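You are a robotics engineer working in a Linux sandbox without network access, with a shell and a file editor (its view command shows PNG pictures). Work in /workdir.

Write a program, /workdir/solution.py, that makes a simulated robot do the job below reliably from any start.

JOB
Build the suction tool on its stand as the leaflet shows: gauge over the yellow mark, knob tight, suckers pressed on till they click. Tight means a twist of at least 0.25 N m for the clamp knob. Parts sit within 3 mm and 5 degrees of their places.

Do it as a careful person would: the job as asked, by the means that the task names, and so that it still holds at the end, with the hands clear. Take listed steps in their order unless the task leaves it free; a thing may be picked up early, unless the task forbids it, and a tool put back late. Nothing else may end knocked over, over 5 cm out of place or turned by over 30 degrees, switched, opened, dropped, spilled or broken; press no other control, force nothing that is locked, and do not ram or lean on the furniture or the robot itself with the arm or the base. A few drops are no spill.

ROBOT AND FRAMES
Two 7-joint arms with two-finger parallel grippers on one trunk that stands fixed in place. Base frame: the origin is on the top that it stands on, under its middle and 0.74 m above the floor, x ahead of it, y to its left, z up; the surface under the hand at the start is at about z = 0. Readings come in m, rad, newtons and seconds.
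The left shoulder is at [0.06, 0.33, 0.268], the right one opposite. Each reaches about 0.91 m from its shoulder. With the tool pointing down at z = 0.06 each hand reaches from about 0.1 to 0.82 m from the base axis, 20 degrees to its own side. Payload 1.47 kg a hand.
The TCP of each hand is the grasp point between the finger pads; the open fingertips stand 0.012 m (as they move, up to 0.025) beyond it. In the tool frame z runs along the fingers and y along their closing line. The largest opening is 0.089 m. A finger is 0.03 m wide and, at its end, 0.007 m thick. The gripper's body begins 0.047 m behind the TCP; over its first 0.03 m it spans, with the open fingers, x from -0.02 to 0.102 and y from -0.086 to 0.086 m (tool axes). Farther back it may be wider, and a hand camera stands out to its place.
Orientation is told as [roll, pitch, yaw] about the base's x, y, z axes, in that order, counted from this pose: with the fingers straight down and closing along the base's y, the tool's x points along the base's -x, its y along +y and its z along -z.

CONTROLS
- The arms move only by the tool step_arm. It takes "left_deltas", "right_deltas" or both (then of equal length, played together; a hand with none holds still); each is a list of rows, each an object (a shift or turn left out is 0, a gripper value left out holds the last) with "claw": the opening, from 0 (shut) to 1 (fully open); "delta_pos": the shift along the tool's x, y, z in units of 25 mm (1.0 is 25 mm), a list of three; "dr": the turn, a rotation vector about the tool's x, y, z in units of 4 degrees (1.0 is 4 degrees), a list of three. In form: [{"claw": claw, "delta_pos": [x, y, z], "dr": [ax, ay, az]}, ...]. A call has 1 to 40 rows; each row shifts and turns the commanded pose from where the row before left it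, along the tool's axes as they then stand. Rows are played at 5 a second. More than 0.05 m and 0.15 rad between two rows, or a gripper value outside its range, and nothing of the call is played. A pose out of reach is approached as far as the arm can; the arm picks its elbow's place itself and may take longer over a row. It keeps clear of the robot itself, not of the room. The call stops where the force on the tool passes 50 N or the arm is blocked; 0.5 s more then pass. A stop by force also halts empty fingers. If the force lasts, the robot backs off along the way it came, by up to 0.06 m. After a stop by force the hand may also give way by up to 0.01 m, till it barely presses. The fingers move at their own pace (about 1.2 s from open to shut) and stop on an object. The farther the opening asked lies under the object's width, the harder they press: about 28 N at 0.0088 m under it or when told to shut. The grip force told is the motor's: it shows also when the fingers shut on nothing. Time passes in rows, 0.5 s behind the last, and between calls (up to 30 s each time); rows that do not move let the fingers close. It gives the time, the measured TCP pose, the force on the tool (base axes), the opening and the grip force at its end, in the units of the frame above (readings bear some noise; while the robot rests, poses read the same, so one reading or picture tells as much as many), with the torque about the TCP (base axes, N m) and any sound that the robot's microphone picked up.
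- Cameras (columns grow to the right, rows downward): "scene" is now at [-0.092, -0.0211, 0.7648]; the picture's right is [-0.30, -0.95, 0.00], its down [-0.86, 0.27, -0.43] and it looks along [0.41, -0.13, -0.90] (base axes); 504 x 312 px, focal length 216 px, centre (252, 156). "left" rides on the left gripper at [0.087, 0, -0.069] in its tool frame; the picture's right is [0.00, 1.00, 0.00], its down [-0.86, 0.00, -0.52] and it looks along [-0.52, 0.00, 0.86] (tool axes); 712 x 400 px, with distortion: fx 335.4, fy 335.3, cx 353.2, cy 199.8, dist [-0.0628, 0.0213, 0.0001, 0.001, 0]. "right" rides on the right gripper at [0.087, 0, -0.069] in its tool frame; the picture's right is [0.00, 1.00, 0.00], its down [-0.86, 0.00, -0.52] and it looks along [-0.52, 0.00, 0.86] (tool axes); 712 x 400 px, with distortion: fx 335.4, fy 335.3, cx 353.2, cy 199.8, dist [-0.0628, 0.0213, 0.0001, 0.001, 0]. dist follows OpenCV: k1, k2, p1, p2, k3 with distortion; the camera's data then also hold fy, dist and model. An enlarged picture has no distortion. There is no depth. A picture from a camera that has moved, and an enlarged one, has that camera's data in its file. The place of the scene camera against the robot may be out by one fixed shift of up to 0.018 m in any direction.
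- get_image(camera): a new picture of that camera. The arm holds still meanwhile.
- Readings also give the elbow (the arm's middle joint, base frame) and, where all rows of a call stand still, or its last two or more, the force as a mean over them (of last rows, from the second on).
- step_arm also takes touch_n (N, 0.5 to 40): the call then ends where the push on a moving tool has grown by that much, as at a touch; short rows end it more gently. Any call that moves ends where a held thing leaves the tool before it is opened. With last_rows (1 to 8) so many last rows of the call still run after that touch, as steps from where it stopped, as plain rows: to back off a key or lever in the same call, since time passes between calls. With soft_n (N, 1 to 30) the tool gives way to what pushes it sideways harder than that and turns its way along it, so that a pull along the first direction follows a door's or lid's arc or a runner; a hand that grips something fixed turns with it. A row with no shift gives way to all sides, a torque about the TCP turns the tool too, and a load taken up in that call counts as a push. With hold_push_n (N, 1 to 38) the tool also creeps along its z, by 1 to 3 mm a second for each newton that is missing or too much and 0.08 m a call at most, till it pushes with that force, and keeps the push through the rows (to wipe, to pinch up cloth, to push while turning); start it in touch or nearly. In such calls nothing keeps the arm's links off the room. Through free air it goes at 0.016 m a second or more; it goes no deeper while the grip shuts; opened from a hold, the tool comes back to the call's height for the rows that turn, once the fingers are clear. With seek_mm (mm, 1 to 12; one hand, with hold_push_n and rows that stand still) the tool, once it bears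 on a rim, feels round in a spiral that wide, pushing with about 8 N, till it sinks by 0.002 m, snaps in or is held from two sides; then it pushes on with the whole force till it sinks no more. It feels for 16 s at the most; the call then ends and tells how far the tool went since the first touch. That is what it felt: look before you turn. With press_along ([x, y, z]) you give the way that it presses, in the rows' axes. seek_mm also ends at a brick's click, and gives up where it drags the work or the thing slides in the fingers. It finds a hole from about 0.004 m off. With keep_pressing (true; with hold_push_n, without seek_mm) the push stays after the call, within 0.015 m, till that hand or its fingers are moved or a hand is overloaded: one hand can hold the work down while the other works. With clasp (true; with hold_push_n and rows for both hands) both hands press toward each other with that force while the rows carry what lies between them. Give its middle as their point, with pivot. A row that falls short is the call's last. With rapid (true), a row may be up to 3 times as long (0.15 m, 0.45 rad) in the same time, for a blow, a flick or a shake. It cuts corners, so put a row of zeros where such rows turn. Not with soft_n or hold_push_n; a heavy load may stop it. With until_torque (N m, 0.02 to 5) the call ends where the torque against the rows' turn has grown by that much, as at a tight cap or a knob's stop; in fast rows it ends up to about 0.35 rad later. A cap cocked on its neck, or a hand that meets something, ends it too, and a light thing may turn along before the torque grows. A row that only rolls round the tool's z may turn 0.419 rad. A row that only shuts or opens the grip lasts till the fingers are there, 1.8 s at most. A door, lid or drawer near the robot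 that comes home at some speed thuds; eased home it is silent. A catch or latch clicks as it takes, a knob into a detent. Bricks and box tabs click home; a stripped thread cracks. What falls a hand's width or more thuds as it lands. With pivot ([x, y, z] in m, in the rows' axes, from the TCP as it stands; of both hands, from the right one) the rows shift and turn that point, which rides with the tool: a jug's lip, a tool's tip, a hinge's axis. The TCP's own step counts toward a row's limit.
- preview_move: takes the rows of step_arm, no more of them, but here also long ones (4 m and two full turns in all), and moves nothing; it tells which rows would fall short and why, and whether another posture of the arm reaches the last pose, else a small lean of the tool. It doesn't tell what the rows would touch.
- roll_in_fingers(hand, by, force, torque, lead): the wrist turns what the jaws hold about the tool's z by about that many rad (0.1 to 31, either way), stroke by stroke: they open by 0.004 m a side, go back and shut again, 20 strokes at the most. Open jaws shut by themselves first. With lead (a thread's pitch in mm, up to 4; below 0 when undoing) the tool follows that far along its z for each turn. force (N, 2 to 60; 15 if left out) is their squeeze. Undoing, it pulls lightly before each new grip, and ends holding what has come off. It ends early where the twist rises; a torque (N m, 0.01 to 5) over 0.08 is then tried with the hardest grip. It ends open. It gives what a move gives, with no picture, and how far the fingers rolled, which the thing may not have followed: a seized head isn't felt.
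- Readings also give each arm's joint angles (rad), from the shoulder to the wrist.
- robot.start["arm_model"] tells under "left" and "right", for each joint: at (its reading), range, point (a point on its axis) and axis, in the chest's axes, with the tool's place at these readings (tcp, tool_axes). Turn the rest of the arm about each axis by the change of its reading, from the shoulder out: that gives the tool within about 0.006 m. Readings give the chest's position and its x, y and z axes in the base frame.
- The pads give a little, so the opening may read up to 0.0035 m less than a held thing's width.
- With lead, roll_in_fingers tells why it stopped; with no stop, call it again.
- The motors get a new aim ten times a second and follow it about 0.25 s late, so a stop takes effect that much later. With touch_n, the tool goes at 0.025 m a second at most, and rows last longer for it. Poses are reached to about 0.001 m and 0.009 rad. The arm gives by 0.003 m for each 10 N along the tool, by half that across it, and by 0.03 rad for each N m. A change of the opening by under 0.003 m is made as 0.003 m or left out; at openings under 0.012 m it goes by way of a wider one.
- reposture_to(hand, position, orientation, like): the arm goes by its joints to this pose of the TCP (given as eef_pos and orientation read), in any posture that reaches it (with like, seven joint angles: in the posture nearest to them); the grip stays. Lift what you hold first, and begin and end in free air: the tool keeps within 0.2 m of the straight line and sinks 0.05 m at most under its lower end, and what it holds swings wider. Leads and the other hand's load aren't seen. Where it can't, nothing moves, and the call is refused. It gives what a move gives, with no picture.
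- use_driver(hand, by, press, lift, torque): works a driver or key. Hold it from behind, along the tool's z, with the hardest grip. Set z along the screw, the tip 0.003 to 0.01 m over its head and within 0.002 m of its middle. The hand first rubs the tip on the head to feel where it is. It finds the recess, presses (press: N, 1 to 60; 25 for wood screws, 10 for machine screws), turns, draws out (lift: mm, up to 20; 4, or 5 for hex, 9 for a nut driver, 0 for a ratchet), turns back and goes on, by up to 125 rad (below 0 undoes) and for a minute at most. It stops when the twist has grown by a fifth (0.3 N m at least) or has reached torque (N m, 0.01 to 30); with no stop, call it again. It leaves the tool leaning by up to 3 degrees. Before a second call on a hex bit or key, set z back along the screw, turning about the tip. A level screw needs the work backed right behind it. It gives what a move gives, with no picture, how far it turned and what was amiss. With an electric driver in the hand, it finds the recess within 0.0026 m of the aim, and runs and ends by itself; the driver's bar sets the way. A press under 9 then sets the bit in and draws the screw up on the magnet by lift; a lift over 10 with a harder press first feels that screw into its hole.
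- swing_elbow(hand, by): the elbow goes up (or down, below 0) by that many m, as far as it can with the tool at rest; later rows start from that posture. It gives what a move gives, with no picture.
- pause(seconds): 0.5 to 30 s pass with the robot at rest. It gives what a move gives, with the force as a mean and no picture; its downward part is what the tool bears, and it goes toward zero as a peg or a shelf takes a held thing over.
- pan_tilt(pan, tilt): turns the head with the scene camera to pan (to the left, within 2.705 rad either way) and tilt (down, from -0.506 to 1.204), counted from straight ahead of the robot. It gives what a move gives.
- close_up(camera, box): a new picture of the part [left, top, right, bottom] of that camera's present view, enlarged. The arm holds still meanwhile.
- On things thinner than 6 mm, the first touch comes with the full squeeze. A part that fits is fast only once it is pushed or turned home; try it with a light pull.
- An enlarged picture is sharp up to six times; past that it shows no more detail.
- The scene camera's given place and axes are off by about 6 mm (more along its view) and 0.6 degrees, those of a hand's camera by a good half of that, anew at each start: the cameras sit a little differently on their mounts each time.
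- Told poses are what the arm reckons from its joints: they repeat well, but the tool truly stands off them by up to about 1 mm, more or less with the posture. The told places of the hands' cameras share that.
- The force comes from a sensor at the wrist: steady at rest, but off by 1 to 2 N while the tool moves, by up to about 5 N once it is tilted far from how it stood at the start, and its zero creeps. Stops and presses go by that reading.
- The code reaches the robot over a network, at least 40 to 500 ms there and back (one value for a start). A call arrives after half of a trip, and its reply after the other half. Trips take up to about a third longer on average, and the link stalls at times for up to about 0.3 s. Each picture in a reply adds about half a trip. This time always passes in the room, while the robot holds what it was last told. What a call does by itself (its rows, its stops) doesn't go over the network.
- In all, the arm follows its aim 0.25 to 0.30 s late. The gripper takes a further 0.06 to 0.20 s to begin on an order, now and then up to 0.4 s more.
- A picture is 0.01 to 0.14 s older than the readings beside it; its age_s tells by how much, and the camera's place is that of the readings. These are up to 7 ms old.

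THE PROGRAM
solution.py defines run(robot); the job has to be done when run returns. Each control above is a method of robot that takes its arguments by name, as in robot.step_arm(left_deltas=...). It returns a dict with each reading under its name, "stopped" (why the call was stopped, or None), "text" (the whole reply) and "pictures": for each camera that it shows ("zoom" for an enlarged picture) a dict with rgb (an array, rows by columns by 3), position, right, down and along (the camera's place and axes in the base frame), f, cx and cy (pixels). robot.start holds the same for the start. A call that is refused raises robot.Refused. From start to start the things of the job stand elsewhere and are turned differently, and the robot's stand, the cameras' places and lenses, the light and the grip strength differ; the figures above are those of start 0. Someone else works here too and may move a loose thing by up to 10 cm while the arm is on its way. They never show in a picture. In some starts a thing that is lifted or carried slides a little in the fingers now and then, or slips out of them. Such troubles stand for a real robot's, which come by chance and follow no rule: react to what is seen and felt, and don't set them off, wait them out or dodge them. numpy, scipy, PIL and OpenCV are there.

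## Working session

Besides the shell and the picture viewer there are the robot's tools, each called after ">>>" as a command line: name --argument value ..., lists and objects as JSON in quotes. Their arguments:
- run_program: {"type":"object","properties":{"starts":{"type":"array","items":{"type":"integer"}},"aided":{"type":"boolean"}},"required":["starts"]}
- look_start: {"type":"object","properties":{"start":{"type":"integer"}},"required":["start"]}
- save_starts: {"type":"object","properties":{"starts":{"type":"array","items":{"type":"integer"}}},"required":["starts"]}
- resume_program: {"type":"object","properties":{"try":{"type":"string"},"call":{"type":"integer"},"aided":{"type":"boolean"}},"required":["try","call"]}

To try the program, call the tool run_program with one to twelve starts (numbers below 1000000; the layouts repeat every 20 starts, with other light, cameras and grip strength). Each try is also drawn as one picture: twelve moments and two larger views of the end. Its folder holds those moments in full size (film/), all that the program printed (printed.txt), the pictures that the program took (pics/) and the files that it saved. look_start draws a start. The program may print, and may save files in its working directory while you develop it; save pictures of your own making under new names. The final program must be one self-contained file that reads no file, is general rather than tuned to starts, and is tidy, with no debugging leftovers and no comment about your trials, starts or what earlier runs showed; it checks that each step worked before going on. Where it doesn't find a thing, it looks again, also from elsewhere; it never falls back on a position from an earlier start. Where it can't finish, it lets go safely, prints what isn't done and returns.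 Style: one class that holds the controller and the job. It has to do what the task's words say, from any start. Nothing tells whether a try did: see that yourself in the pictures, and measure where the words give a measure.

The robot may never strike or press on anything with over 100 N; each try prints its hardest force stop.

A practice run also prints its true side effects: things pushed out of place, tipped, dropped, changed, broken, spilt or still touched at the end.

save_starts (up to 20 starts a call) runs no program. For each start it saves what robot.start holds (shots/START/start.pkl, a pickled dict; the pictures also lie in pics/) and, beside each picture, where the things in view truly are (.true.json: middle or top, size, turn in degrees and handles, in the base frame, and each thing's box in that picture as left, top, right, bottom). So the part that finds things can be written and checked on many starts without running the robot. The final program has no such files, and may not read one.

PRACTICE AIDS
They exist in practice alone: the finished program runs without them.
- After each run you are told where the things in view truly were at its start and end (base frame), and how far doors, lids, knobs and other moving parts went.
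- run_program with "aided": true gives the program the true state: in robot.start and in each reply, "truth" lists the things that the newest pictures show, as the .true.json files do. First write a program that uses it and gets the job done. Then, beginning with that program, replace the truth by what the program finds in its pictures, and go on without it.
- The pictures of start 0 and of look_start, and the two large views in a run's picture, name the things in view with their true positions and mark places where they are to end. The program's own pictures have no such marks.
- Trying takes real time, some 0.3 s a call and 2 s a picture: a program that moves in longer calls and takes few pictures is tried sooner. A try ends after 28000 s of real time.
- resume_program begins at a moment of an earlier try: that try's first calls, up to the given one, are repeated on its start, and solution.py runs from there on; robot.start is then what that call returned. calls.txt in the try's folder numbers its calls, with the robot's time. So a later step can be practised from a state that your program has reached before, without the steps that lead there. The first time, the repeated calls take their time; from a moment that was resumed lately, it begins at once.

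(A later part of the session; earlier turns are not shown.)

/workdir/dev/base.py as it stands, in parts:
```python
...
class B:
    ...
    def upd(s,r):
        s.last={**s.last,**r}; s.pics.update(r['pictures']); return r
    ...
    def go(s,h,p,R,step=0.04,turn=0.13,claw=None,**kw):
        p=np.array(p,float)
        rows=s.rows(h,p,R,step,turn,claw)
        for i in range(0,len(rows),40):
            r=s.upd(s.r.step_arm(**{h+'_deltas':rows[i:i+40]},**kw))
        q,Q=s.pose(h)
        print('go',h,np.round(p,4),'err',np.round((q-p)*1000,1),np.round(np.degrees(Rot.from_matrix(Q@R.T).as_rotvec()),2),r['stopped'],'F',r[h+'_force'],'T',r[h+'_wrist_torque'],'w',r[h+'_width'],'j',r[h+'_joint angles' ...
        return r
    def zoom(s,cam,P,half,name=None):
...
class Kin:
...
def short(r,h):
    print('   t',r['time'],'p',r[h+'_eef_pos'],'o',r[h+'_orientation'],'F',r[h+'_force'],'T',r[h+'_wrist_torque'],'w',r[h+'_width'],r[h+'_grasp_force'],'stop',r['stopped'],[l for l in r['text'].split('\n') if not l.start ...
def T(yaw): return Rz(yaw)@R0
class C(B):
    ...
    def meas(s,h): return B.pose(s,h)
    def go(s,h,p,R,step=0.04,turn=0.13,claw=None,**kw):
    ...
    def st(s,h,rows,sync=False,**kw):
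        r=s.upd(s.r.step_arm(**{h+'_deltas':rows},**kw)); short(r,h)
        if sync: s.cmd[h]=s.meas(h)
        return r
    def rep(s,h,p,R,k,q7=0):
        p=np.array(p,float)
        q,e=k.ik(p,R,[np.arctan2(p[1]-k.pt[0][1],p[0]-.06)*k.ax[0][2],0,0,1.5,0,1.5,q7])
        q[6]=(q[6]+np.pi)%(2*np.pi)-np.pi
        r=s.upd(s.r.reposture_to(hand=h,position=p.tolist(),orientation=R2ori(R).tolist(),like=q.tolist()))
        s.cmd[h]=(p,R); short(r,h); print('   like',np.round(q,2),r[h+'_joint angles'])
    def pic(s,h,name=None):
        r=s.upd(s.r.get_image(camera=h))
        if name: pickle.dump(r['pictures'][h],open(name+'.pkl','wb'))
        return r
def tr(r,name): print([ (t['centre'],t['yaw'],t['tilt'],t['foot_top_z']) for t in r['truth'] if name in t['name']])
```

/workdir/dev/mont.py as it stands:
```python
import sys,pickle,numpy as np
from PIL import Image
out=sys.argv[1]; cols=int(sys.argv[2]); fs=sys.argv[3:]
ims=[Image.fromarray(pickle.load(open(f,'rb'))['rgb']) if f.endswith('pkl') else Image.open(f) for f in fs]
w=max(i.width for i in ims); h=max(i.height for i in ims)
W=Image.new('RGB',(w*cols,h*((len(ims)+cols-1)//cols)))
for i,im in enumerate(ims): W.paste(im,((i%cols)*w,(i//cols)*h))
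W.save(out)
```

>>> resume_program --try "runs/006_start0" --call 34 --aided true

```text
start 0: the program ran to its end; ended at 73 s after 30 calls; force stops 0; side effects: vt frame is still touched; picture: runs/010_start0/film.png
truly, at the start (base frame, m): ejector block middle [0.226, -0.112, 0.012], turned 176.0 degrees; suction frame middle [0.227, 0.183, 0.012], turned 71.0 degrees; clamp knob middle [0.221, -0.012, 0.011], turned -170.0 degrees; bellows sucker middle [0.129, -0.191, 0.015], turned 158.0 degrees; bellows sucker middle [0.354, -0.205, 0.015], turned -139.0 degrees; bellows sucker middle [0.197, -0.349, 0.015], turned -138.0 degrees; bellows sucker middle [0.24, -0.228, 0.015], turned 93.0 degrees; leaflet middle [0.56, -0.112, 0.133], turned -86.0 degrees
truly, at the end (base frame, m): ejector block middle [0.344, -0.1, 0.062], turned -90.0 degrees; suction frame middle [0.34, -0.1, 0.086], turned 90.0 degrees; clamp knob middle [0.221, -0.012, 0.011], turned -170.0 degrees; bellows sucker middle [0.129, -0.191, 0.015], turned 158.0 degrees; bellows sucker middle [0.354, -0.205, 0.015], turned -139.0 degrees; bellows sucker middle [0.197, -0.349, 0.015], turned -138.0 degrees; bellows sucker middle [0.24, -0.228, 0.015], turned 93.0 degrees; leaflet middle [0.56, -0.112, 0.133], turned -86.0 degrees
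 -0.5] [-0.31 -0.02  0.05]  F [-0.3, -0.4, -0.2] T [0.06, -0.04, 0.01] w 0.0537 []
[([0.227, 0.183, 0.012], 71.0, 0, [0.0, 0.024])]
go right [0.227 0.183 0.08 ] err [0.3 0.6 0.1] [-0.04 -0.11 -0.03]  F [0.0, 0.0, 0.2] T [0.01, 0.01, -0.01] w 0.0537 []
[([0.211, 0.22, 0.012], 73.0, 0, [0.0, 0.024])]
go right [0.211 0.22  0.07 ] err [-0.5 -0.1 -0.2] [-0.03 -0.11 -0.2 ]  F [-0.2, -0.2, -0.1] T [0.03, -0.03, 0.0] w 0.0537 []
[([0.203, 0.238, 0.012], 74.0, 0, [0.0, 0.024])]
go right [0.203 0.238 0.065] err [0.4 0.5 0. ] [-0.03 -0.11  0.  ]  F [0.0, -0.2, -0.1] T [0.04, -0.01, 0.0] w 0.0537 []
[([0.203, 0.238, 0.012], 74.0, 0, [0.0, 0.024])]
go right [0.203 0.238 0.04 ] err [-0.2  0.4  0.1] [-0.03 -0.11  0.  ]  F [-0.1, -0.2, -0.1] T [0.01, -0.01, 0.0] w 0.0537 []
go right [0.203  0.238  0.0255] err [-0.3  0.   0.2] [-0.03 -0.11  0.  ]  F [-0.3, -0.1, -0.1] T [0.01, -0.04, 0.0] w 0.0537 []
   t 58.6 p [0.2026, 0.2378, 0.0256] o [0.002, 0.0, -1.85] F [-0.4, -0.4, -0.3] T [0.08, -0.16, -0.02] w 0.0401 27.9 stop None []
[([0.203, 0.238, 0.012], 74.0, 0, [0.0, 0.024])]
go right [0.203 0.238 0.03 ] err [-0.4  0.2 -0.8] [-0.03 -0.11  0.12]  F [-0.3, 0.0, -2.2] T [0.0, -0.05, 0.0] w 0.0401 []
[([0.203, 0.239, 0.015], 74.0, 0, [0.003, 0.028])]
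go right [0.203 0.238 0.04 ] err [-0.2 -0.3  0. ] [-0.03 -0.11  0.  ]  F [-0.2, -0.4, -2.7] T [0.05, -0.03, 0.0] w 0.0401 []
[([0.203, 0.239, 0.026], 74.0, 0, [0.014, 0.038])]
go right [0.203 0.238 0.06 ] err [-0.4 -0.4 -0.4] [-0.03 -0.11  0.  ]  F [-0.2, -0.3, -2.6] T [0.04, -0.03, -0.01] w 0.0401 []
[([0.203, 0.239, 0.046], 74.0, 0, [0.034, 0.058])]
go right [0.203 0.238 0.1  ] err [ 0.1  0.  -0.2] [-0.03 -0.11  0.  ]  F [-0.5, -0.2, -2.8] T [0.03, -0.07, 0.0] w 0.0401 []
[([0.203, 0.239, 0.086], 74.0, 0, [0.074, 0.099])]
go right [0.203 0.238 0.15 ] err [-0.2 -0.1 -0.4] [0. 0. 0.]  F [-0.4, -0.5, -2.5] T [0.08, -0.06, -0.01] w 0.0401 []
[([0.203, 0.239, 0.136], 74.0, 0, [0.124, 0.148])]
go right [ 0.3394 -0.1003  0.15  ] err [-0.3 -0.2  0. ] [ 0.11 -0.   -0.13]  F [-0.3, 0.2, -2.2] T [-0.03, -0.05, -0.01] w 0.0401 []
go right [ 0.3394 -0.1003  0.128 ] err [ 0.1 -0.3  0.4] [ 0.11 -0.   -0.18]  F [0.3, -0.3, -2.2] T [0.07, 0.04, -0.01] w 0.0401 []
[([0.34, -0.1, 0.114], 90.0, 0, [0.102, 0.127])]
go right [ 0.3394 -0.1003  0.0945] err [0.2 0.  5.1] [ 0.    0.   -0.07] stopped in row 17 (right hand): the force on the tool change F [0.0, -0.4, -2.7] T [0.05, -0.01, -0.01] w 0.0401 []
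[([0.34, -0.1, 0.086], 90.0, 0, [0.074, 0.098])]
```

```bash
cd /workdir; cut -c1-230 runs/010_start0/printed.txt | sed -n '13,28p'; cd runs/010_start0; tail -3 calls.txt
```

```text
go right [0.203 0.238 0.04 ] err [-0.2  0.4  0.1] [-0.03 -0.11  0.  ]  F [-0.1, -0.2, -0.1] T [0.01, -0.01, 0.0] w 0.0537 []
go right [0.203  0.238  0.0255] err [-0.3  0.   0.2] [-0.03 -0.11  0.  ]  F [-0.3, -0.1, -0.1] T [0.01, -0.04, 0.0] w 0.0537 []
   t 58.6 p [0.2026, 0.2378, 0.0256] o [0.002, 0.0, -1.85] F [-0.4, -0.4, -0.3] T [0.08, -0.16, -0.02] w 0.0401 27.9 stop None []
[([0.203, 0.238, 0.012], 74.0, 0, [0.0, 0.024])]
go right [0.203 0.238 0.03 ] err [-0.4  0.2 -0.8] [-0.03 -0.11  0.12]  F [-0.3, 0.0, -2.2] T [0.0, -0.05, 0.0] w 0.0401 []
[([0.203, 0.239, 0.015], 74.0, 0, [0.003, 0.028])]
go right [0.203 0.238 0.04 ] err [-0.2 -0.3  0. ] [-0.03 -0.11  0.  ]  F [-0.2, -0.4, -2.7] T [0.05, -0.03, 0.0] w 0.0401 []
[([0.203, 0.239, 0.026], 74.0, 0, [0.014, 0.038])]
go right [0.203 0.238 0.06 ] err [-0.4 -0.4 -0.4] [-0.03 -0.11  0.  ]  F [-0.2, -0.3, -2.6] T [0.04, -0.03, -0.01] w 0.0401 []
[([0.203, 0.239, 0.046], 74.0, 0, [0.034, 0.058])]
go right [0.203 0.238 0.1  ] err [ 0.1  0.  -0.2] [-0.03 -0.11  0.  ]  F [-0.5, -0.2, -2.8] T [0.03, -0.07, 0.0] w 0.0401 []
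[([0.203, 0.239, 0.086], 74.0, 0, [0.074, 0.099])]
go right [0.203 0.238 0.15 ] err [-0.2 -0.1 -0.4] [0. 0. 0.]  F [-0.4, -0.5, -2.5] T [0.08, -0.06, -0.01] w 0.0401 []
[([0.203, 0.239, 0.136], 74.0, 0, [0.124, 0.148])]
go right [ 0.3394 -0.1003  0.15  ] err [-0.3 -0.2  0. ] [ 0.11 -0.   -0.13]  F [-0.3, 0.2, -2.2] T [-0.03, -0.05, -0.01] w 0.0401 []
go right [ 0.3394 -0.1003  0.128 ] err [ 0.1 -0.3  0.4] [ 0.11 -0.   -0.18]  F [0.3, -0.3, -2.2] T [0.07, 0.04, -0.01] w 0.0401 []
62 68.7 s get_image
63 72.8 s step_arm
64 72.9 s get_image
```

```bash
cd /workdir; cat > dev/e1.py <<'EOF'
def run(robot):
    b=C(robot); h='right'
    k=Kin(pickle.load(open('/workdir/shots/0/start.pkl','rb')),'right') if 'arm_model' not in robot.start else Kin(robot.start,'right')
    S=np.array([0.3397,-0.1001,0])
    b.st(h,[{'claw':0.6}])
    b.go(h,S+[0,0,0.2],T(-np.pi/2))
    tr(b.pic(h,'f4'),'frame')
    b.zoom(h,S+[0,0,0.085],0.07,'f5')
    K=np.array([0.2207,-0.0128,0]); yaw=-np.pi/2
    b.rep(h,K+[0,0,0.2],T(yaw),k)
    b.go(h,K+[0,0,0.1],T(yaw),claw=0.65)
    b.go(h,K+[0,0,0.0238+0.005],T(yaw),step=0.015)
    b.st(h,[{'claw':0}])
    b.go(h,K+[0,0,0.16],T(yaw),step=0.01)
    b.pic(h,'k1')
    b.go(h,S+[0,0,0.16],T(yaw))
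    b.go(h,S+[0,0,0.0985+0.0288+0.006],T(yaw),step=0.01)
    b.pic(h,'k2')
    b.go(h,S+[0,0,0.0985+0.0288-0.012],T(yaw),step=0.001,touch_n=5)
    tr(b.pic(h,'k3'),'knob')
    for i in range(5):
        r=b.upd(robot.roll_in_fingers(hand=h,by=31,force=15,torque=0.45,lead=1.25)); short(r,h); print(r['right_joint angles'])
        tr(b.pic(h,'k%d'%(4+i)),'knob')
        if r['stopped']: break
    b.cmd[h]=b.meas(h)
    b.go(h,S+[0,0,0.2],b.cmd[h][1])
    yaw=np.pi/2
    K=np.array([0.24,-0.228,0])
    b.rep(h,K+[0,0,0.2],T(yaw),k)
    b.go(h,K+[0,0,0.08],T(yaw),claw=0.55)
    tr(b.pic(h,'s0'),'sucker')
    b.go(h,K+[0,0,0.0247+0.008],T(yaw),step=0.01)
    tr(b.pic(h,'s1'),'sucker')
    b.st(h,[{'claw':0}])
    tr(b.pic(h,'s2'),'sucker')
    b.go(h,K+[0,0,0.16],T(yaw),step=0.01)
    N=S+[-0.034,-0.060,0]
    b.go(h,N+[0,0,0.16],T(yaw))
    b.go(h,N+[0,0,0.098+0.0327+0.008],T(yaw),step=0.01)
    tr(b.pic(h,'s3'),'sucker')
    b.zoom(h,N+[0,0,0.11],0.03,'s3z')
EOF
cat dev/base.py dev/e1.py > solution.py
```

```text
(no output)
```

>>> resume_program --try "runs/010_start0" --call 64 --aided true

```text
start 0: the program ran to its end; ended at 272 s after 34 calls; force stops 0; side effects: vt cup4 is still touched; picture: runs/011_start0/film.png
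truly, at the start (base frame, m): ejector block middle [0.226, -0.112, 0.012], turned 176.0 degrees; suction frame middle [0.227, 0.183, 0.012], turned 71.0 degrees; clamp knob middle [0.221, -0.012, 0.011], turned -170.0 degrees; bellows sucker middle [0.129, -0.191, 0.015], turned 158.0 degrees; bellows sucker middle [0.354, -0.205, 0.015], turned -139.0 degrees; bellows sucker middle [0.197, -0.349, 0.015], turned -138.0 degrees; bellows sucker middle [0.24, -0.228, 0.015], turned 93.0 degrees; leaflet middle [0.56, -0.112, 0.133], turned -86.0 degrees
truly, at the end (base frame, m): ejector block middle [0.344, -0.1, 0.062], turned -90.0 degrees; suction frame middle [0.34, -0.1, 0.086], turned 90.0 degrees; clamp knob middle [0.34, -0.1, 0.095], turned -26.0 degrees; bellows sucker middle [0.129, -0.191, 0.015], turned 158.0 degrees; bellows sucker middle [0.354, -0.205, 0.015], turned -139.0 degrees; bellows sucker middle [0.197, -0.349, 0.015], turned -138.0 degrees; bellows sucker middle [0.305, -0.16, 0.121], turned 93.0 degrees; leaflet middle [0.56, -0.112, 0.133], turned -86.0 degrees
6']
[-0.471, -0.454, 1.15, 2.559, 0.578, 0.864, 3.058]
[([0.34, -0.1, 0.096], -62.0, 0, [0.085, 0.106])]
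   t 257.7 p [0.3399, -0.1, 0.1192] o [0.001, -0.014, 1.782] F [-0.3, -0.4, -0.6] T [0.06, -0.05, -0.01] w 0.0588 0.1 stop the twist at the wrist rose to the torque asked for ['fingers rolled: 5.411', 'strokes: 4', 'stopped: the twist at the wrist rose to the torque asked for']
[-0.11, -0.267, 0.799, 2.581, 0.295, 0.766, 1.817]
[([0.34, -0.1, 0.095], -26.0, 0, [0.084, 0.105])]
go right [ 0.3397 -0.1001  0.2   ] err [-1.   0.2  0.5] [ 0.04 -0.17 -0.  ]  F [-0.4, -0.2, -0.3] T [0.05, -0.07, 0.0] w 0.0588 []
   t 260.6 p [0.2405, -0.2282, 0.1997] o [-0.004, -0.003, 1.573] F [-0.4, -0.3, -0.3] T [0.05, -0.05, 0.01] w 0.0588 0.1 stop None []
   like [ 0.51 -1.01  0.    2.86  0.    1.28  2.09] [0.471, -1.012, 0.035, 2.868, 0.031, 1.283, 2.051]
go right [ 0.24  -0.228  0.08 ] err [-0.5 -0.2  0.2] [ 0.11 -0.11  0.13]  F [-0.3, -0.3, -0.4] T [0.05, -0.05, 0.01] w 0.049 []
[([0.129, -0.191, 0.015], 158.0, 0, [0.0, 0.029]), ([0.354, -0.205, 0.015], -139.0, 0, [0.0, 0.029]), ([0.197, -0.349, 0.015], -138.0, 0, [0.0, 0.029]), ([0.24, -0.228, 0.015], 93.0, 0, [0.0, 0.029])]
go right [ 0.24   -0.228   0.0327] err [ 0.3  0.1 -0.3] [-0.    0.23  0.01]  F [-0.3, -0.4, -0.5] T [0.06, -0.06, 0.0] w 0.049 []
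[([0.129, -0.191, 0.015], 158.0, 0, [0.0, 0.029]), ([0.354, -0.205, 0.015], -139.0, 0, [0.0, 0.029]), ([0.197, -0.349, 0.015], -138.0, 0, [0.0, 0.029]), ([0.24, -0.228, 0.015], 93.0, 0, [0.0, 0.029])]
   t 265.7 p [0.24, -0.228, 0.0323] o [0.002, 0.0, 1.573] F [-0.4, -0.1, -0.6] T [0.02, -0.07, 0.0] w 0.0204 28.1 stop None []
[([0.129, -0.191, 0.015], 158.0, 0, [0.0, 0.029]), ([0.354, -0.205, 0.015], -139.0, 0, [0.0, 0.029]), ([0.197, -0.349, 0.015], -138.0, 0, [0.0, 0.029]), ([0.239, -0.228, 0.015], 93.0, 3, [0.0, 0.03])]
go right [ 0.24  -0.228  0.16 ] err [-0.1 -0.1 -0.3] [-0.    0.11  0.01]  F [0.0, -0.2, -0.8] T [0.03, -0.01, 0.0] w 0.0204 []
go right [ 0.3057 -0.1601  0.16  ] err [-0.1  0.7 -0.6] [-0.06  0.23  0.13]  F [-0.1, -0.2, -0.7] T [0.03, -0.02, 0.0] w 0.0204 []
go right [ 0.3057 -0.1601  0.1387] err [-0.2 -0.4 -0.1] [-0.    0.11  0.13]  F [-0.1, -0.1, -0.3] T [0.03, -0.03, 0.0] w 0.0204 []
[([0.129, -0.191, 0.015], 158.0, 0, [0.0, 0.029]), ([0.354, -0.205, 0.015], -139.0, 0, [0.0, 0.029]), ([0.197, -0.349, 0.015], -138.0, 0, [0.0, 0.029]), ([0.305, -0.16, 0.121], 93.0, 3, [0.106, 0.136])]
zoom right s3z [214, 185, 491, 340] (398, 712, 3) 843.2 358.4 37.6
```

```bash
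cd /workdir; cut -c1-260 runs/011_start0/printed.txt | sed -n '12,22p'; cd runs/011_start0; tail -3 calls.txt;  python3 ../../dev/mont.py ../../dev/t.png 2 f5.pkl k2.pkl s1.pkl s2.pkl s3.pkl s3z.pkl
```

```text
go right [ 0.3397 -0.1001  0.1333] err [-0.2  0.1  0.6] [ 0.    0.   -0.13]  F [-0.3, -0.2, -0.4] T [0.03, -0.03, -0.01] w 0.0394 []
go right [ 0.3397 -0.1001  0.1153] err [ 0.3 -0.2 11. ] [ 0.    0.   -0.13] stopped in row 11 (right hand): the force on the tool change F [-0.1, -0.7, -0.2] T [0.03, 0.0, -0.01] w 0.0394 []
[([0.34, -0.099, 0.108], -170.0, 0, [0.097, 0.118])]
   t 156.8 p [0.34, -0.0998, 0.1239] o [0.007, 0.009, 1.031] F [-0.3, -0.3, -0.4] T [0.04, -0.05, 0.0] w 0.0585 0.1 stop None ['fingers rolled: 19.373', 'strokes: 7']
[0.155, -0.218, 0.532, 2.566, 0.162, 0.782, 2.67]
[([0.34, -0.1, 0.099], 159.0, 0, [0.088, 0.109])]
   t 220.1 p [0.3396, -0.1004, 0.1208] o [0.018, 0.002, 0.323] F [-0.3, -0.3, -0.6] T [0.04, -0.04, 0.0] w 0.0588 0.0 stop None ['fingers rolled: 16.406', 'strokes: 6']
[-0.471, -0.454, 1.15, 2.559, 0.578, 0.864, 3.058]
[([0.34, -0.1, 0.096], -62.0, 0, [0.085, 0.106])]
   t 257.7 p [0.3399, -0.1, 0.1192] o [0.001, -0.014, 1.782] F [-0.3, -0.4, -0.6] T [0.06, -0.05, -0.01] w 0.0588 0.1 stop the twist at the wrist rose to the torque asked for ['fingers rolled: 5.411', 'strokes: 4', 'stopped: the twist at the wrist rose to the 
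[-0.11, -0.267, 0.799, 2.581, 0.295, 0.766, 1.817]
96 271.5 s step_arm
97 271.6 s get_image
98 271.7 s close_up
```

View /workdir/dev/t.png

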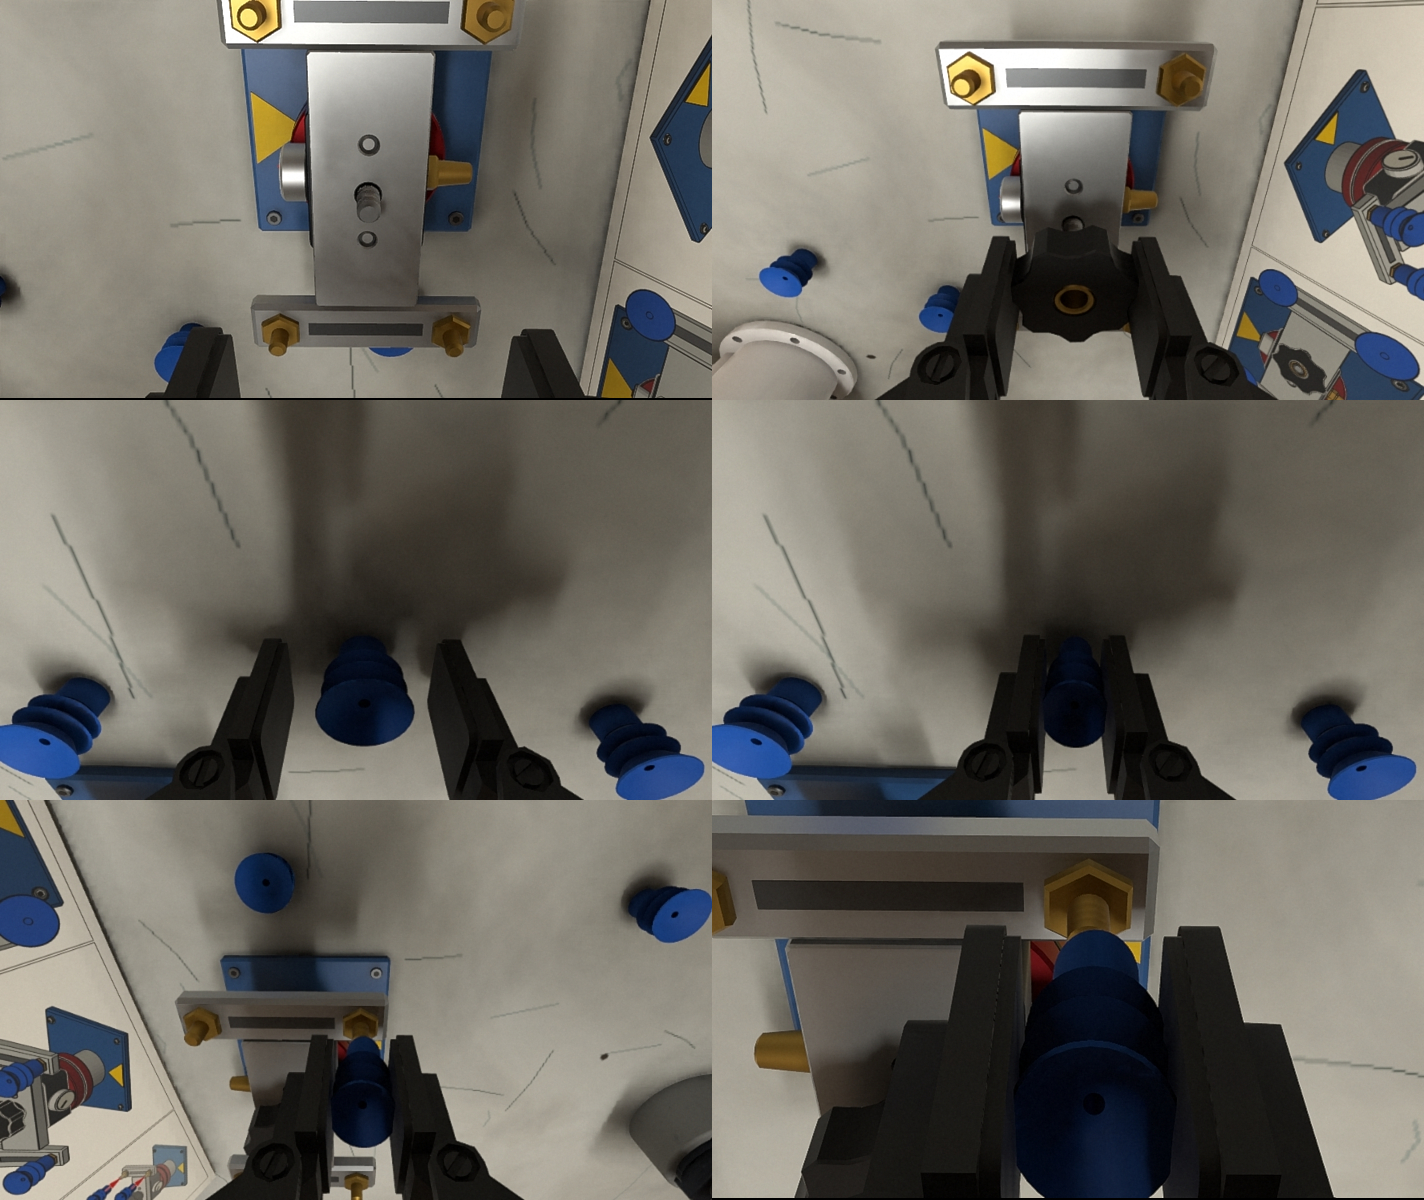

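```bash
cd /workdir; cat > dev/e1.py <<'EOF'
def run(robot):
    b=C(robot); h='right'
    S=np.array([0.3397,-0.1001,0]); yaw=np.pi/2
    N=S+[-0.034,-0.060,0]
    b.cmd[h]=(N+[0,0,0.098+0.0327+0.008],T(yaw))
    for i in range(22):
        r=b.go(h,N+[0,0,0.133-0.001*i],T(yaw))
        if i%4==3: print([ (t['centre'],t['yaw'],t['tilt'],t['foot_top_z']) for t in b.pic(h,'p%d'%i)['truth'] if 'suck' in t['name'] and t['centre'][2]>0.05])
        if r['stopped']: break
    b.go(h,N+[0,0,0.12],T(yaw))
    b.st(h,[{'claw':0.5}])
    b.go(h,N+[0,0,0.17],T(yaw))
    tr(b.pic(h,'e'),'suck')
    b.zoom(h,N+[0,0,0.10],0.03,'ez')
EOF
cat dev/base.py dev/e1.py > solution.py
```

```text
(no output)
```

>>> resume_program --try "runs/011_start0" --call 98 --aided true

```text
start 0: the program ran to its end; ended at 294 s after 32 calls; force stops 0; side effects: none; picture: runs/012_start0/film.png
truly, at the start (base frame, m): ejector block middle [0.226, -0.112, 0.012], turned 176.0 degrees; suction frame middle [0.227, 0.183, 0.012], turned 71.0 degrees; clamp knob middle [0.221, -0.012, 0.011], turned -170.0 degrees; bellows sucker middle [0.129, -0.191, 0.015], turned 158.0 degrees; bellows sucker middle [0.354, -0.205, 0.015], turned -139.0 degrees; bellows sucker middle [0.197, -0.349, 0.015], turned -138.0 degrees; bellows sucker middle [0.24, -0.228, 0.015], turned 93.0 degrees; leaflet middle [0.56, -0.112, 0.133], turned -86.0 degrees
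truly, at the end (base frame, m): ejector block middle [0.344, -0.1, 0.062], turned -90.0 degrees; suction frame middle [0.34, -0.1, 0.086], turned 90.0 degrees; clamp knob middle [0.34, -0.1, 0.095], turned -26.0 degrees; bellows sucker middle [0.129, -0.191, 0.015], turned 158.0 degrees; bellows sucker middle [0.354, -0.205, 0.015], turned -139.0 degrees; bellows sucker middle [0.197, -0.349, 0.015], turned -138.0 degrees; bellows sucker middle [0.306, -0.159, 0.104], turned 95.0 degrees; leaflet middle [0.56, -0.112, 0.133], turned -86.0 degrees
[1.9, 0.6, 3.4] T [0.1, -0.08, -0.01] w 0.0292 []
go right [ 0.3057 -0.1601  0.124 ] err [1.  0.5 0.7] [0.11 0.   0.07]  F [0.5, 2.3, 1.6] T [0.12, -0.07, 0.0] w 0.0292 []
go right [ 0.3057 -0.1601  0.123 ] err [0.7 0.6 0.7] [ 0.11 -0.23  0.07]  F [2.7, 1.4, 1.6] T [0.1, -0.08, 0.0] w 0.0292 []
go right [ 0.3057 -0.1601  0.122 ] err [0.7 0.5 0.5] [0.11 0.   0.07]  F [0.9, 2.4, 1.2] T [0.17, -0.06, 0.0] w 0.0292 []
[([0.306, -0.159, 0.105], 94.0, 3, [0.09, 0.121])]
go right [ 0.3057 -0.1601  0.121 ] err [0.6 0.4 1.4] [ 0.11 -0.23  0.07]  F [3.0, 1.3, 1.2] T [0.13, -0.15, 0.0] w 0.0292 []
go right [ 0.3057 -0.1601  0.12  ] err [0.7 0.5 1.9] [ 0.11 -0.23  0.07]  F [3.0, 1.3, 1.9] T [0.07, -0.12, 0.0] w 0.0292 []
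go right [ 0.3057 -0.1601  0.119 ] err [0.5 0.5 2.1] [ 0.11 -0.23  0.07]  F [1.5, 0.4, 4.4] T [0.08, -0.16, 0.0] w 0.0292 []
go right [ 0.3057 -0.1601  0.118 ] err [0.5 0.6 3. ] [ 0.11 -0.23  0.07]  F [1.0, -0.1, 6.2] T [0.1, -0.13, 0.0] w 0.0292 []
[([0.306, -0.159, 0.104], 94.0, 3, [0.089, 0.119])]
go right [ 0.3057 -0.1601  0.117 ] err [0.5 0.6 3.9] [ 0.   -0.23  0.07]  F [0.0, -0.4, 8.4] T [0.02, -0.1, 0.0] w 0.0292 []
go right [ 0.3057 -0.1601  0.116 ] err [0.9 0.7 4.8] [ 0.   -0.11  0.07]  F [-1.7, -0.9, 11.0] T [0.0, -0.06, 0.0] w 0.0292 []
go right [ 0.3057 -0.1601  0.115 ] err [0.9 0.9 5.6] [ 0.   -0.23  0.07]  F [-2.1, -1.6, 13.1] T [-0.02, -0.03, 0.0] w 0.0292 []
go right [ 0.3057 -0.1601  0.114 ] err [0.9 1.  6.4] [ 0.   -0.23  0.07]  F [-3.3, -2.5, 16.1] T [-0.01, 0.02, 0.01] w 0.0292 []
[([0.306, -0.159, 0.103], 94.0, 3, [0.088, 0.119])]
go right [ 0.3057 -0.1601  0.113 ] err [0.9 1.2 7.4] [ 0.   -0.23  0.07]  F [-3.5, -2.3, 16.0] T [0.02, -0.01, 0.0] w 0.0292 []
go right [ 0.3057 -0.1601  0.112 ] err [0.8 1.1 8.4] [ 0.11 -0.23  0.18]  F [-4.3, -0.9, 17.8] T [-0.01, 0.0, 0.0] w 0.0292 []
go right [ 0.3057 -0.1601  0.12  ] err [0.7 0.8 1. ] [ 0.23 -0.17  0.13]  F [3.6, 1.6, 0.8] T [0.11, -0.16, 0.0] w 0.0292 []
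   t 293.1 p [0.3062, -0.1594, 0.121] o [-0.005, -0.002, 1.573] F [-0.2, -0.2, -0.4] T [0.03, -0.05, 0.0] w 0.0445 0.0 stop None []
go right [ 0.3057 -0.1601  0.17  ] err [-0.3  0.1  0.1] [ 0.   -0.11  0.07]  F [-0.1, -0.2, -0.3] T [0.03, -0.02, -0.01] w 0.0445 []
[([0.129, -0.191, 0.015], 158.0, 0, [0.0, 0.029]), ([0.354, -0.205, 0.015], -139.0, 0, [0.0, 0.029]), ([0.197, -0.349, 0.015], -138.0, 0, [0.0, 0.029]), ([0.306, -0.159, 0.104], 95.0, 0, [0.089, 0.118])]
zoom right ez [244, 145, 461, 267] (398, 712, 3) 1083.0 358.6 178.5
```

```bash
cd /workdir; cut -c1-200 runs/012_start0/printed.txt | head -14
```

```text
go right [ 0.3057 -0.1601  0.133 ] err [0.1 0.  0.3] [-0.    0.11  0.07]  F [0.0, -0.5, -0.2] T [0.08, -0.01, 0.01] w 0.0204 []
go right [ 0.3057 -0.1601  0.132 ] err [ 0.1 -0.2  0.3] [-0.    0.11  0.07]  F [0.0, -0.3, -0.5] T [0.06, -0.01, 0.01] w 0.0204 []
go right [ 0.3057 -0.1601  0.131 ] err [-0.1 -0.2  0.2] [-0.    0.11  0.07]  F [-0.1, -0.3, -0.6] T [0.04, -0.02, 0.0] w 0.0204 []
go right [ 0.3057 -0.1601  0.13  ] err [-0.3 -0.2  0.1] [-0.    0.11  0.07]  F [-0.3, -0.3, -0.3] T [0.06, -0.06, 0.0] w 0.0204 []
[([0.305, -0.16, 0.113], 93.0, 3, [0.097, 0.128])]
go right [ 0.3057 -0.1601  0.129 ] err [0.3 0.  0.3] [-0.    0.11  0.07]  F [0.3, 0.0, 0.3] T [0.06, -0.08, -0.01] w 0.0204 []
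go right [ 0.3057 -0.1601  0.128 ] err [0.6 0.  1. ] [0.   0.   0.07]  F [0.5, -0.5, 1.8] T [0.05, -0.06, 0.0] w 0.0204 []
go right [ 0.3057 -0.1601  0.127 ] err [0.5 0.3 1.1] [0.   0.   0.07]  F [0.5, 0.1, 2.5] T [0.06, -0.09, -0.01] w 0.0255 []
go right [ 0.3057 -0.1601  0.126 ] err [0.7 0.5 1.1] [ 0.11 -0.11  0.07]  F [2.3, 0.9, 1.5] T [0.13, -0.13, -0.01] w 0.0292 []
[([0.306, -0.159, 0.11], 93.0, 3, [0.095, 0.125])]
go right [ 0.3057 -0.1601  0.125 ] err [0.5 0.6 2.1] [ 0.11 -0.11  0.07]  F [1.9, 0.6, 3.4] T [0.1, -0.08, -0.01] w 0.0292 []
go right [ 0.3057 -0.1601  0.124 ] err [1.  0.5 0.7] [0.11 0.   0.07]  F [0.5, 2.3, 1.6] T [0.12, -0.07, 0.0] w 0.0292 []
go right [ 0.3057 -0.1601  0.123 ] err [0.7 0.6 0.7] [ 0.11 -0.23  0.07]  F [2.7, 1.4, 1.6] T [0.1, -0.08, 0.0] w 0.0292 []
go right [ 0.3057 -0.1601  0.122 ] err [0.7 0.5 0.5] [0.11 0.   0.07]  F [0.9, 2.4, 1.2] T [0.17, -0.06, 0.0] w 0.0292 []
```

```bash
cd /workdir; cat runs/012_start0/calls.txt | tail -12; cat > dev/e1.py <<'EOF'
def run(robot):
    b=C(robot); h='right'
    S=np.array([0.3397,-0.1001,0]); yaw=np.pi/2
    N=S+[-0.034,-0.060,0]
    b.cmd[h]=(N+[0,0,0.112],T(yaw))
    for i in range(16):
        r=b.go(h,N+[0,0,0.111-0.001*i],T(yaw))
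        if i%4==3: print([ (t['centre'],t['yaw'],t['tilt'],t['foot_top_z']) for t in b.pic(h,'p%d'%i)['truth'] if 'suck' in t['name'] and t['centre'][2]>0.05])
        if r['stopped']: break
    print(r['text'])
    b.go(h,N+[0,0,0.12],T(yaw))
    b.st(h,[{'claw':0.5}])
    b.go(h,N+[0,0,0.17],T(yaw))
    tr(b.pic(h,'e'),'suck')
    b.zoom(h,N+[0,0,0.10],0.03,'ez')
EOF
cat dev/base.py dev/e1.py > solution.py
```

```text
119 286.4 s step_arm
120 287.2 s step_arm
121 288.0 s step_arm
122 288.8 s step_arm
123 288.9 s get_image
124 289.8 s step_arm
125 290.6 s step_arm
126 291.4 s step_arm
127 293.1 s step_arm
128 294.1 s step_arm
129 294.2 s get_image
130 294.4 s close_up
```

>>> resume_program --try "runs/012_start0" --call 125 --aided true

```text
start 0: the program ran to its end; ended at 310 s after 25 calls; force stops 0; side effects: none; picture: runs/013_start0/film.png
truly, at the start (base frame, m): ejector block middle [0.226, -0.112, 0.012], turned 176.0 degrees; suction frame middle [0.227, 0.183, 0.012], turned 71.0 degrees; clamp knob middle [0.221, -0.012, 0.011], turned -170.0 degrees; bellows sucker middle [0.129, -0.191, 0.015], turned 158.0 degrees; bellows sucker middle [0.354, -0.205, 0.015], turned -139.0 degrees; bellows sucker middle [0.197, -0.349, 0.015], turned -138.0 degrees; bellows sucker middle [0.24, -0.228, 0.015], turned 93.0 degrees; leaflet middle [0.56, -0.112, 0.133], turned -86.0 degrees
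truly, at the end (base frame, m): ejector block middle [0.344, -0.1, 0.062], turned -90.0 degrees; suction frame middle [0.34, -0.1, 0.086], turned 90.0 degrees; clamp knob middle [0.34, -0.1, 0.095], turned -25.0 degrees; bellows sucker middle [0.129, -0.191, 0.015], turned 158.0 degrees; bellows sucker middle [0.354, -0.205, 0.015], turned -139.0 degrees; bellows sucker middle [0.197, -0.349, 0.015], turned -138.0 degrees; bellows sucker middle [0.305, -0.158, 0.104], turned 94.0 degrees; leaflet middle [0.56, -0.112, 0.133], turned -86.0 degrees
02 ] err [ 0.2  1.8 13.4] [ 0.17 -0.23  0.18]  F [-13.5, -4.1, 33.0] T [0.06, 0.05, -0.03] w 0.0292 []
go right [ 0.3057 -0.1601  0.101 ] err [ 0.4  1.9 13.6] [ 0.17 -0.29  0.18]  F [-13.5, -4.1, 32.8] T [0.06, 0.03, -0.04] w 0.0292 []
go right [ 0.3057 -0.1601  0.1   ] err [ 0.2  1.7 13.4] [ 0.17 -0.29  0.18]  F [-13.8, -3.9, 32.6] T [0.05, 0.02, -0.02] w 0.0296 []
[([0.306, -0.159, 0.103], 94.0, 0, [0.088, 0.117])]
go right [ 0.3057 -0.1601  0.099 ] err [ 0.1  2.1 13.6] [ 0.17 -0.23  0.18]  F [-13.8, -3.7, 32.2] T [0.02, 0.04, -0.03] w 0.0299 []
go right [ 0.3057 -0.1601  0.098 ] err [ 0.   2.1 12.2] [ 0.06 -0.11  0.18]  F [-15.5, -1.6, 30.2] T [-0.01, 0.05, -0.05] w 0.0313 []
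go right [ 0.3057 -0.1601  0.097 ] err [ 0.3  2.3 12.1] [ 0.17 -0.17  0.13]  F [-13.0, -3.0, 29.8] T [0.04, 0.03, -0.04] w 0.0313 []
go right [ 0.3057 -0.1601  0.096 ] err [ 0.2  2.2 12.1] [ 0.23 -0.34  0.18]  F [-13.3, -3.0, 30.0] T [0.0, -0.05, -0.03] w 0.0309 []
[([0.306, -0.159, 0.103], 94.0, 0, [0.088, 0.117])]
time: 304.3
left_eef_pos: [0.3, 0.4498, 0.36]
left_orientation: [0.002, 0.0, -0.002]
left_force: [0.1, 0.3, -0.1]
left_wrist_torque: [-0.06, 0.02, 0.0]
left_width: 0.0887
left_grasp_force: 0.0
left_joint angles: [0.73, -1.021, -0.609, 2.215, -0.529, 1.82, -2.906]
left_elbow: [-0.0891, 0.5041, 0.4579]
right_eef_pos: [0.3059, -0.1579, 0.1081]
right_orientation: [-0.006, -0.004, 1.574]
right_force: [-13.3, -3.0, 30.0]
right_wrist_torque: [0.0, -0.05, -0.03]
right_width: 0.0309
right_grasp_force: 26.2
right_joint angles: [0.225, -0.421, 0.417, 2.8, 0.246, 0.74, 1.993]
right_elbow: [-0.0192, -0.326, 0.5548]
right joints allow a turn about the tool's z of: [1.745, -6.109]
chest position: [-0.0002, 0.0, 0.268]
chest axes: [[1.0, 0.0, 0.0003], [0.0, 1.0, -0.0002], [-0.0003, 0.0002, 1.0]]
head pan, tilt: [-0.302, 1.129]
go right [ 0.3057 -0.1601  0.12  ] err [1.2 0.5 0. ] [-0.    0.23  0.07]  F [0.0, -0.5, -0.7] T [0.07, -0.01, 0.0] w 0.0292 ['heard: pop']
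   t 308.2 p [0.3063, -0.16, 0.1199] o [0.002, 0.0, 1.572] F [-0.2, -0.1, -0.8] T [0.01, -0.03, 0.0] w 0.0445 0.2 stop None []
go right [ 0.3057 -0.1601  0.17  ] err [-0.1 -0.3  0.1] [-0.    0.11  0.07]  F [-0.2, -0.5, -0.7] T [0.07, -0.04, -0.01] w 0.0445 []
[([0.129, -0.191, 0.015], 158.0, 0, [0.0, 0.029]), ([0.354, -0.205, 0.015], -139.0, 0, [0.0, 0.029]), ([0.197, -0.349, 0.015], -138.0, 0, [0.0, 0.029]), ([0.305, -0.158, 0.104], 94.0, 0, [0.089, 0.118])]
zoom right ez [244, 145, 461, 267] (398, 712, 3) 1083.0 358.6 178.5
```

```bash
cd /workdir; cut -c1-200 runs/013_start0/printed.txt | head -14;  python3 dev/mont.py dev/t.png 2 runs/012_start0/ez.pkl runs/013_start0/ez.pkl runs/012_start0/p19.pkl runs/013_start0/p15.pkl
```

```text
go right [ 0.3057 -0.1601  0.111 ] err [1.1 1.2 9. ] [ 0.06 -0.23  0.18]  F [-5.0, -1.7, 20.1] T [0.03, 0.07, 0.01] w 0.0292 []
go right [ 0.3057 -0.1601  0.11  ] err [0.  1.2 9.1] [ 0.06 -0.29  0.18]  F [-8.7, -2.1, 21.7] T [0.06, -0.07, -0.01] w 0.0292 ['heard: snap']
go right [ 0.3057 -0.1601  0.109 ] err [ 0.1  1.2 10.1] [ 0.06 -0.29  0.18]  F [-10.8, -4.2, 25.5] T [0.03, -0.07, -0.02] w 0.0292 []
go right [ 0.3057 -0.1601  0.108 ] err [ 0.1  1.2 11.1] [ 0.06 -0.23  0.18]  F [-11.9, -5.3, 28.0] T [0.06, -0.03, 0.0] w 0.0292 []
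[([0.306, -0.159, 0.103], 94.0, 0, [0.088, 0.117])]
go right [ 0.3057 -0.1601  0.107 ] err [ 0.1  1.2 12.1] [ 0.06 -0.23  0.18]  F [-12.6, -5.9, 30.4] T [0.04, 0.06, -0.01] w 0.0292 []
go right [ 0.3057 -0.1601  0.106 ] err [ 0.1  1.3 12.9] [ 0.17 -0.11  0.18]  F [-13.8, -6.6, 32.5] T [0.05, 0.06, -0.01] w 0.0292 []
go right [ 0.3057 -0.1601  0.105 ] err [ 0.2  1.5 12.7] [ 0.23 -0.11  0.07]  F [-13.7, -6.0, 32.4] T [0.03, 0.08, -0.02] w 0.0292 []
go right [ 0.3057 -0.1601  0.104 ] err [ 0.1  1.8 12.8] [ 0.17 -0.23  0.18]  F [-13.9, -4.1, 33.1] T [0.05, 0.06, -0.04] w 0.0292 []
[([0.306, -0.159, 0.103], 94.0, 0, [0.088, 0.117])]
go right [ 0.3057 -0.1601  0.103 ] err [ 0.2  1.7 13.1] [ 0.17 -0.23  0.18]  F [-13.8, -4.1, 33.0] T [0.04, 0.04, -0.04] w 0.0292 []
go right [ 0.3057 -0.1601  0.102 ] err [ 0.2  1.8 13.4] [ 0.17 -0.23  0.18]  F [-13.5, -4.1, 33.0] T [0.06, 0.05, -0.03] w 0.0292 []
go right [ 0.3057 -0.1601  0.101 ] err [ 0.4  1.9 13.6] [ 0.17 -0.29  0.18]  F [-13.5, -4.1, 32.8] T [0.06, 0.03, -0.04] w 0.0292 []
go right [ 0.3057 -0.1601  0.1   ] err [ 0.2  1.7 13.4] [ 0.17 -0.29  0.18]  F [-13.8, -3.9, 32.6] T [0.05, 0.02, -0.02] w 0.0296 []
```

View /workdir/dev/t.png

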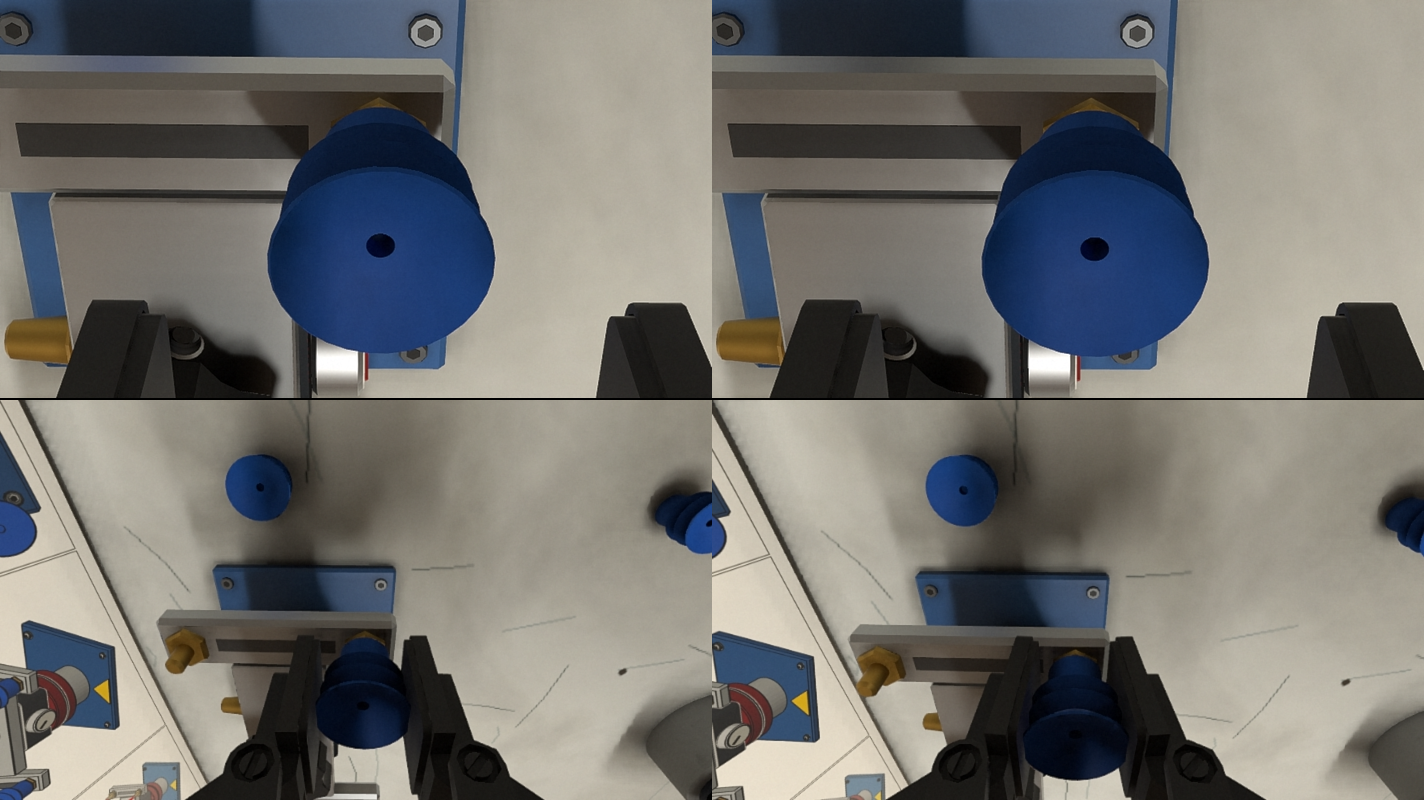

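```bash
cd /workdir; cat > dev/e1.py <<'EOF'
def run(robot):
    for i,(pan,tilt) in enumerate([(1.4,0.4),(0.3,0.3),(-1.2,0.4),(2.5,0.7),(0.5,-0.4),(-2.4,0.7)]):
        r=robot.pan_tilt(pan=pan,tilt=tilt)
        print(r['pictures'].keys())
        r=robot.get_image(camera='scene')
        pickle.dump(r['pictures']['scene'],open('r%d.pkl'%i,'wb'))
EOF
cat dev/base.py dev/e1.py > solution.py
```

```text
(no output)
```

>>> run_program --starts '[0,11]' --aided true

```text
start 0: the program ran to its end; ended at 16 s after 12 calls; force stops 0; side effects: none; picture: runs/014_start0/film.png
truly, at the start (base frame, m): ejector block middle [0.226, -0.112, 0.012], turned 176.0 degrees; suction frame middle [0.227, 0.183, 0.012], turned 71.0 degrees; clamp knob middle [0.221, -0.012, 0.011], turned -170.0 degrees; bellows sucker middle [0.129, -0.191, 0.015], turned 158.0 degrees; bellows sucker middle [0.354, -0.205, 0.015], turned -139.0 degrees; bellows sucker middle [0.197, -0.349, 0.015], turned -138.0 degrees; bellows sucker middle [0.24, -0.228, 0.015], turned 93.0 degrees; leaflet middle [0.56, -0.112, 0.133], turned -86.0 degrees
truly, at the end (base frame, m): bellows sucker middle [0.354, -0.205, 0.015], turned -139.0 degrees; leaflet middle [0.56, -0.112, 0.133], turned -86.0 degrees
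dict_keys([])
dict_keys([])
dict_keys([])
dict_keys([])
dict_keys([])
dict_keys([])

start 11: the program ran to its end; ended at 15 s after 12 calls; force stops 0; side effects: none; picture: runs/014_start11/film.png
truly, at the start (base frame, m): ejector block middle [0.211, -0.298, 0.012], turned 169.0 degrees; suction frame middle [0.284, -0.078, 0.012], turned 116.0 degrees; clamp knob middle [0.359, -0.305, 0.011], turned -107.0 degrees; bellows sucker middle [0.451, -0.305, 0.015], turned -44.0 degrees; bellows sucker middle [0.604, -0.302, 0.015], turned 121.0 degrees; bellows sucker middle [0.657, -0.411, 0.015], turned -167.0 degrees; bellows sucker middle [0.608, -0.21, 0.015], turned 147.0 degrees; leaflet middle [0.472, 0.019, 0.133], turned -43.0 degrees
truly, at the end (base frame, m): suction frame middle [0.284, -0.078, 0.012], turned 116.0 degrees; clamp knob middle [0.359, -0.305, 0.011], turned -107.0 degrees; bellows sucker middle [0.451, -0.305, 0.015], turned -44.0 degrees; bellows sucker middle [0.604, -0.302, 0.015], turned 121.0 degrees; bellows sucker middle [0.657, -0.411, 0.015], turned -167.0 degrees; bellows sucker middle [0.608, -0.21, 0.015], turned 147.0 degrees; leaflet middle [0.472, 0.019, 0.133], turned -43.0 degrees
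dict_keys([])
dict_keys([])
dict_keys([])
dict_keys([])
dict_keys([])
dict_keys([])
```

```bash
cd /workdir; ls runs; python3 dev/mont.py dev/t.png 3 runs/014_start0/r?.pkl runs/015_start11/r?.pkl
```

```text
002_start0
003_start0
004_start0
005_start0
006_start0
007_start0
008_start0
009_start0
010_start0
011_start0
012_start0
013_start0
014_start0
014_start11Traceback (most recent call last):
  File "/workdir/dev/mont.py", line 4, in <module>
    ims=[Image.fromarray(pickle.load(open(f,'rb'))['rgb']) if f.endswith('pkl') else Image.open(f) for f in fs]
                                     ~~~~^^^^^^^^
FileNotFoundError: [Errno 2] No such file or directory: 'runs/015_start11/r?.pkl'
```

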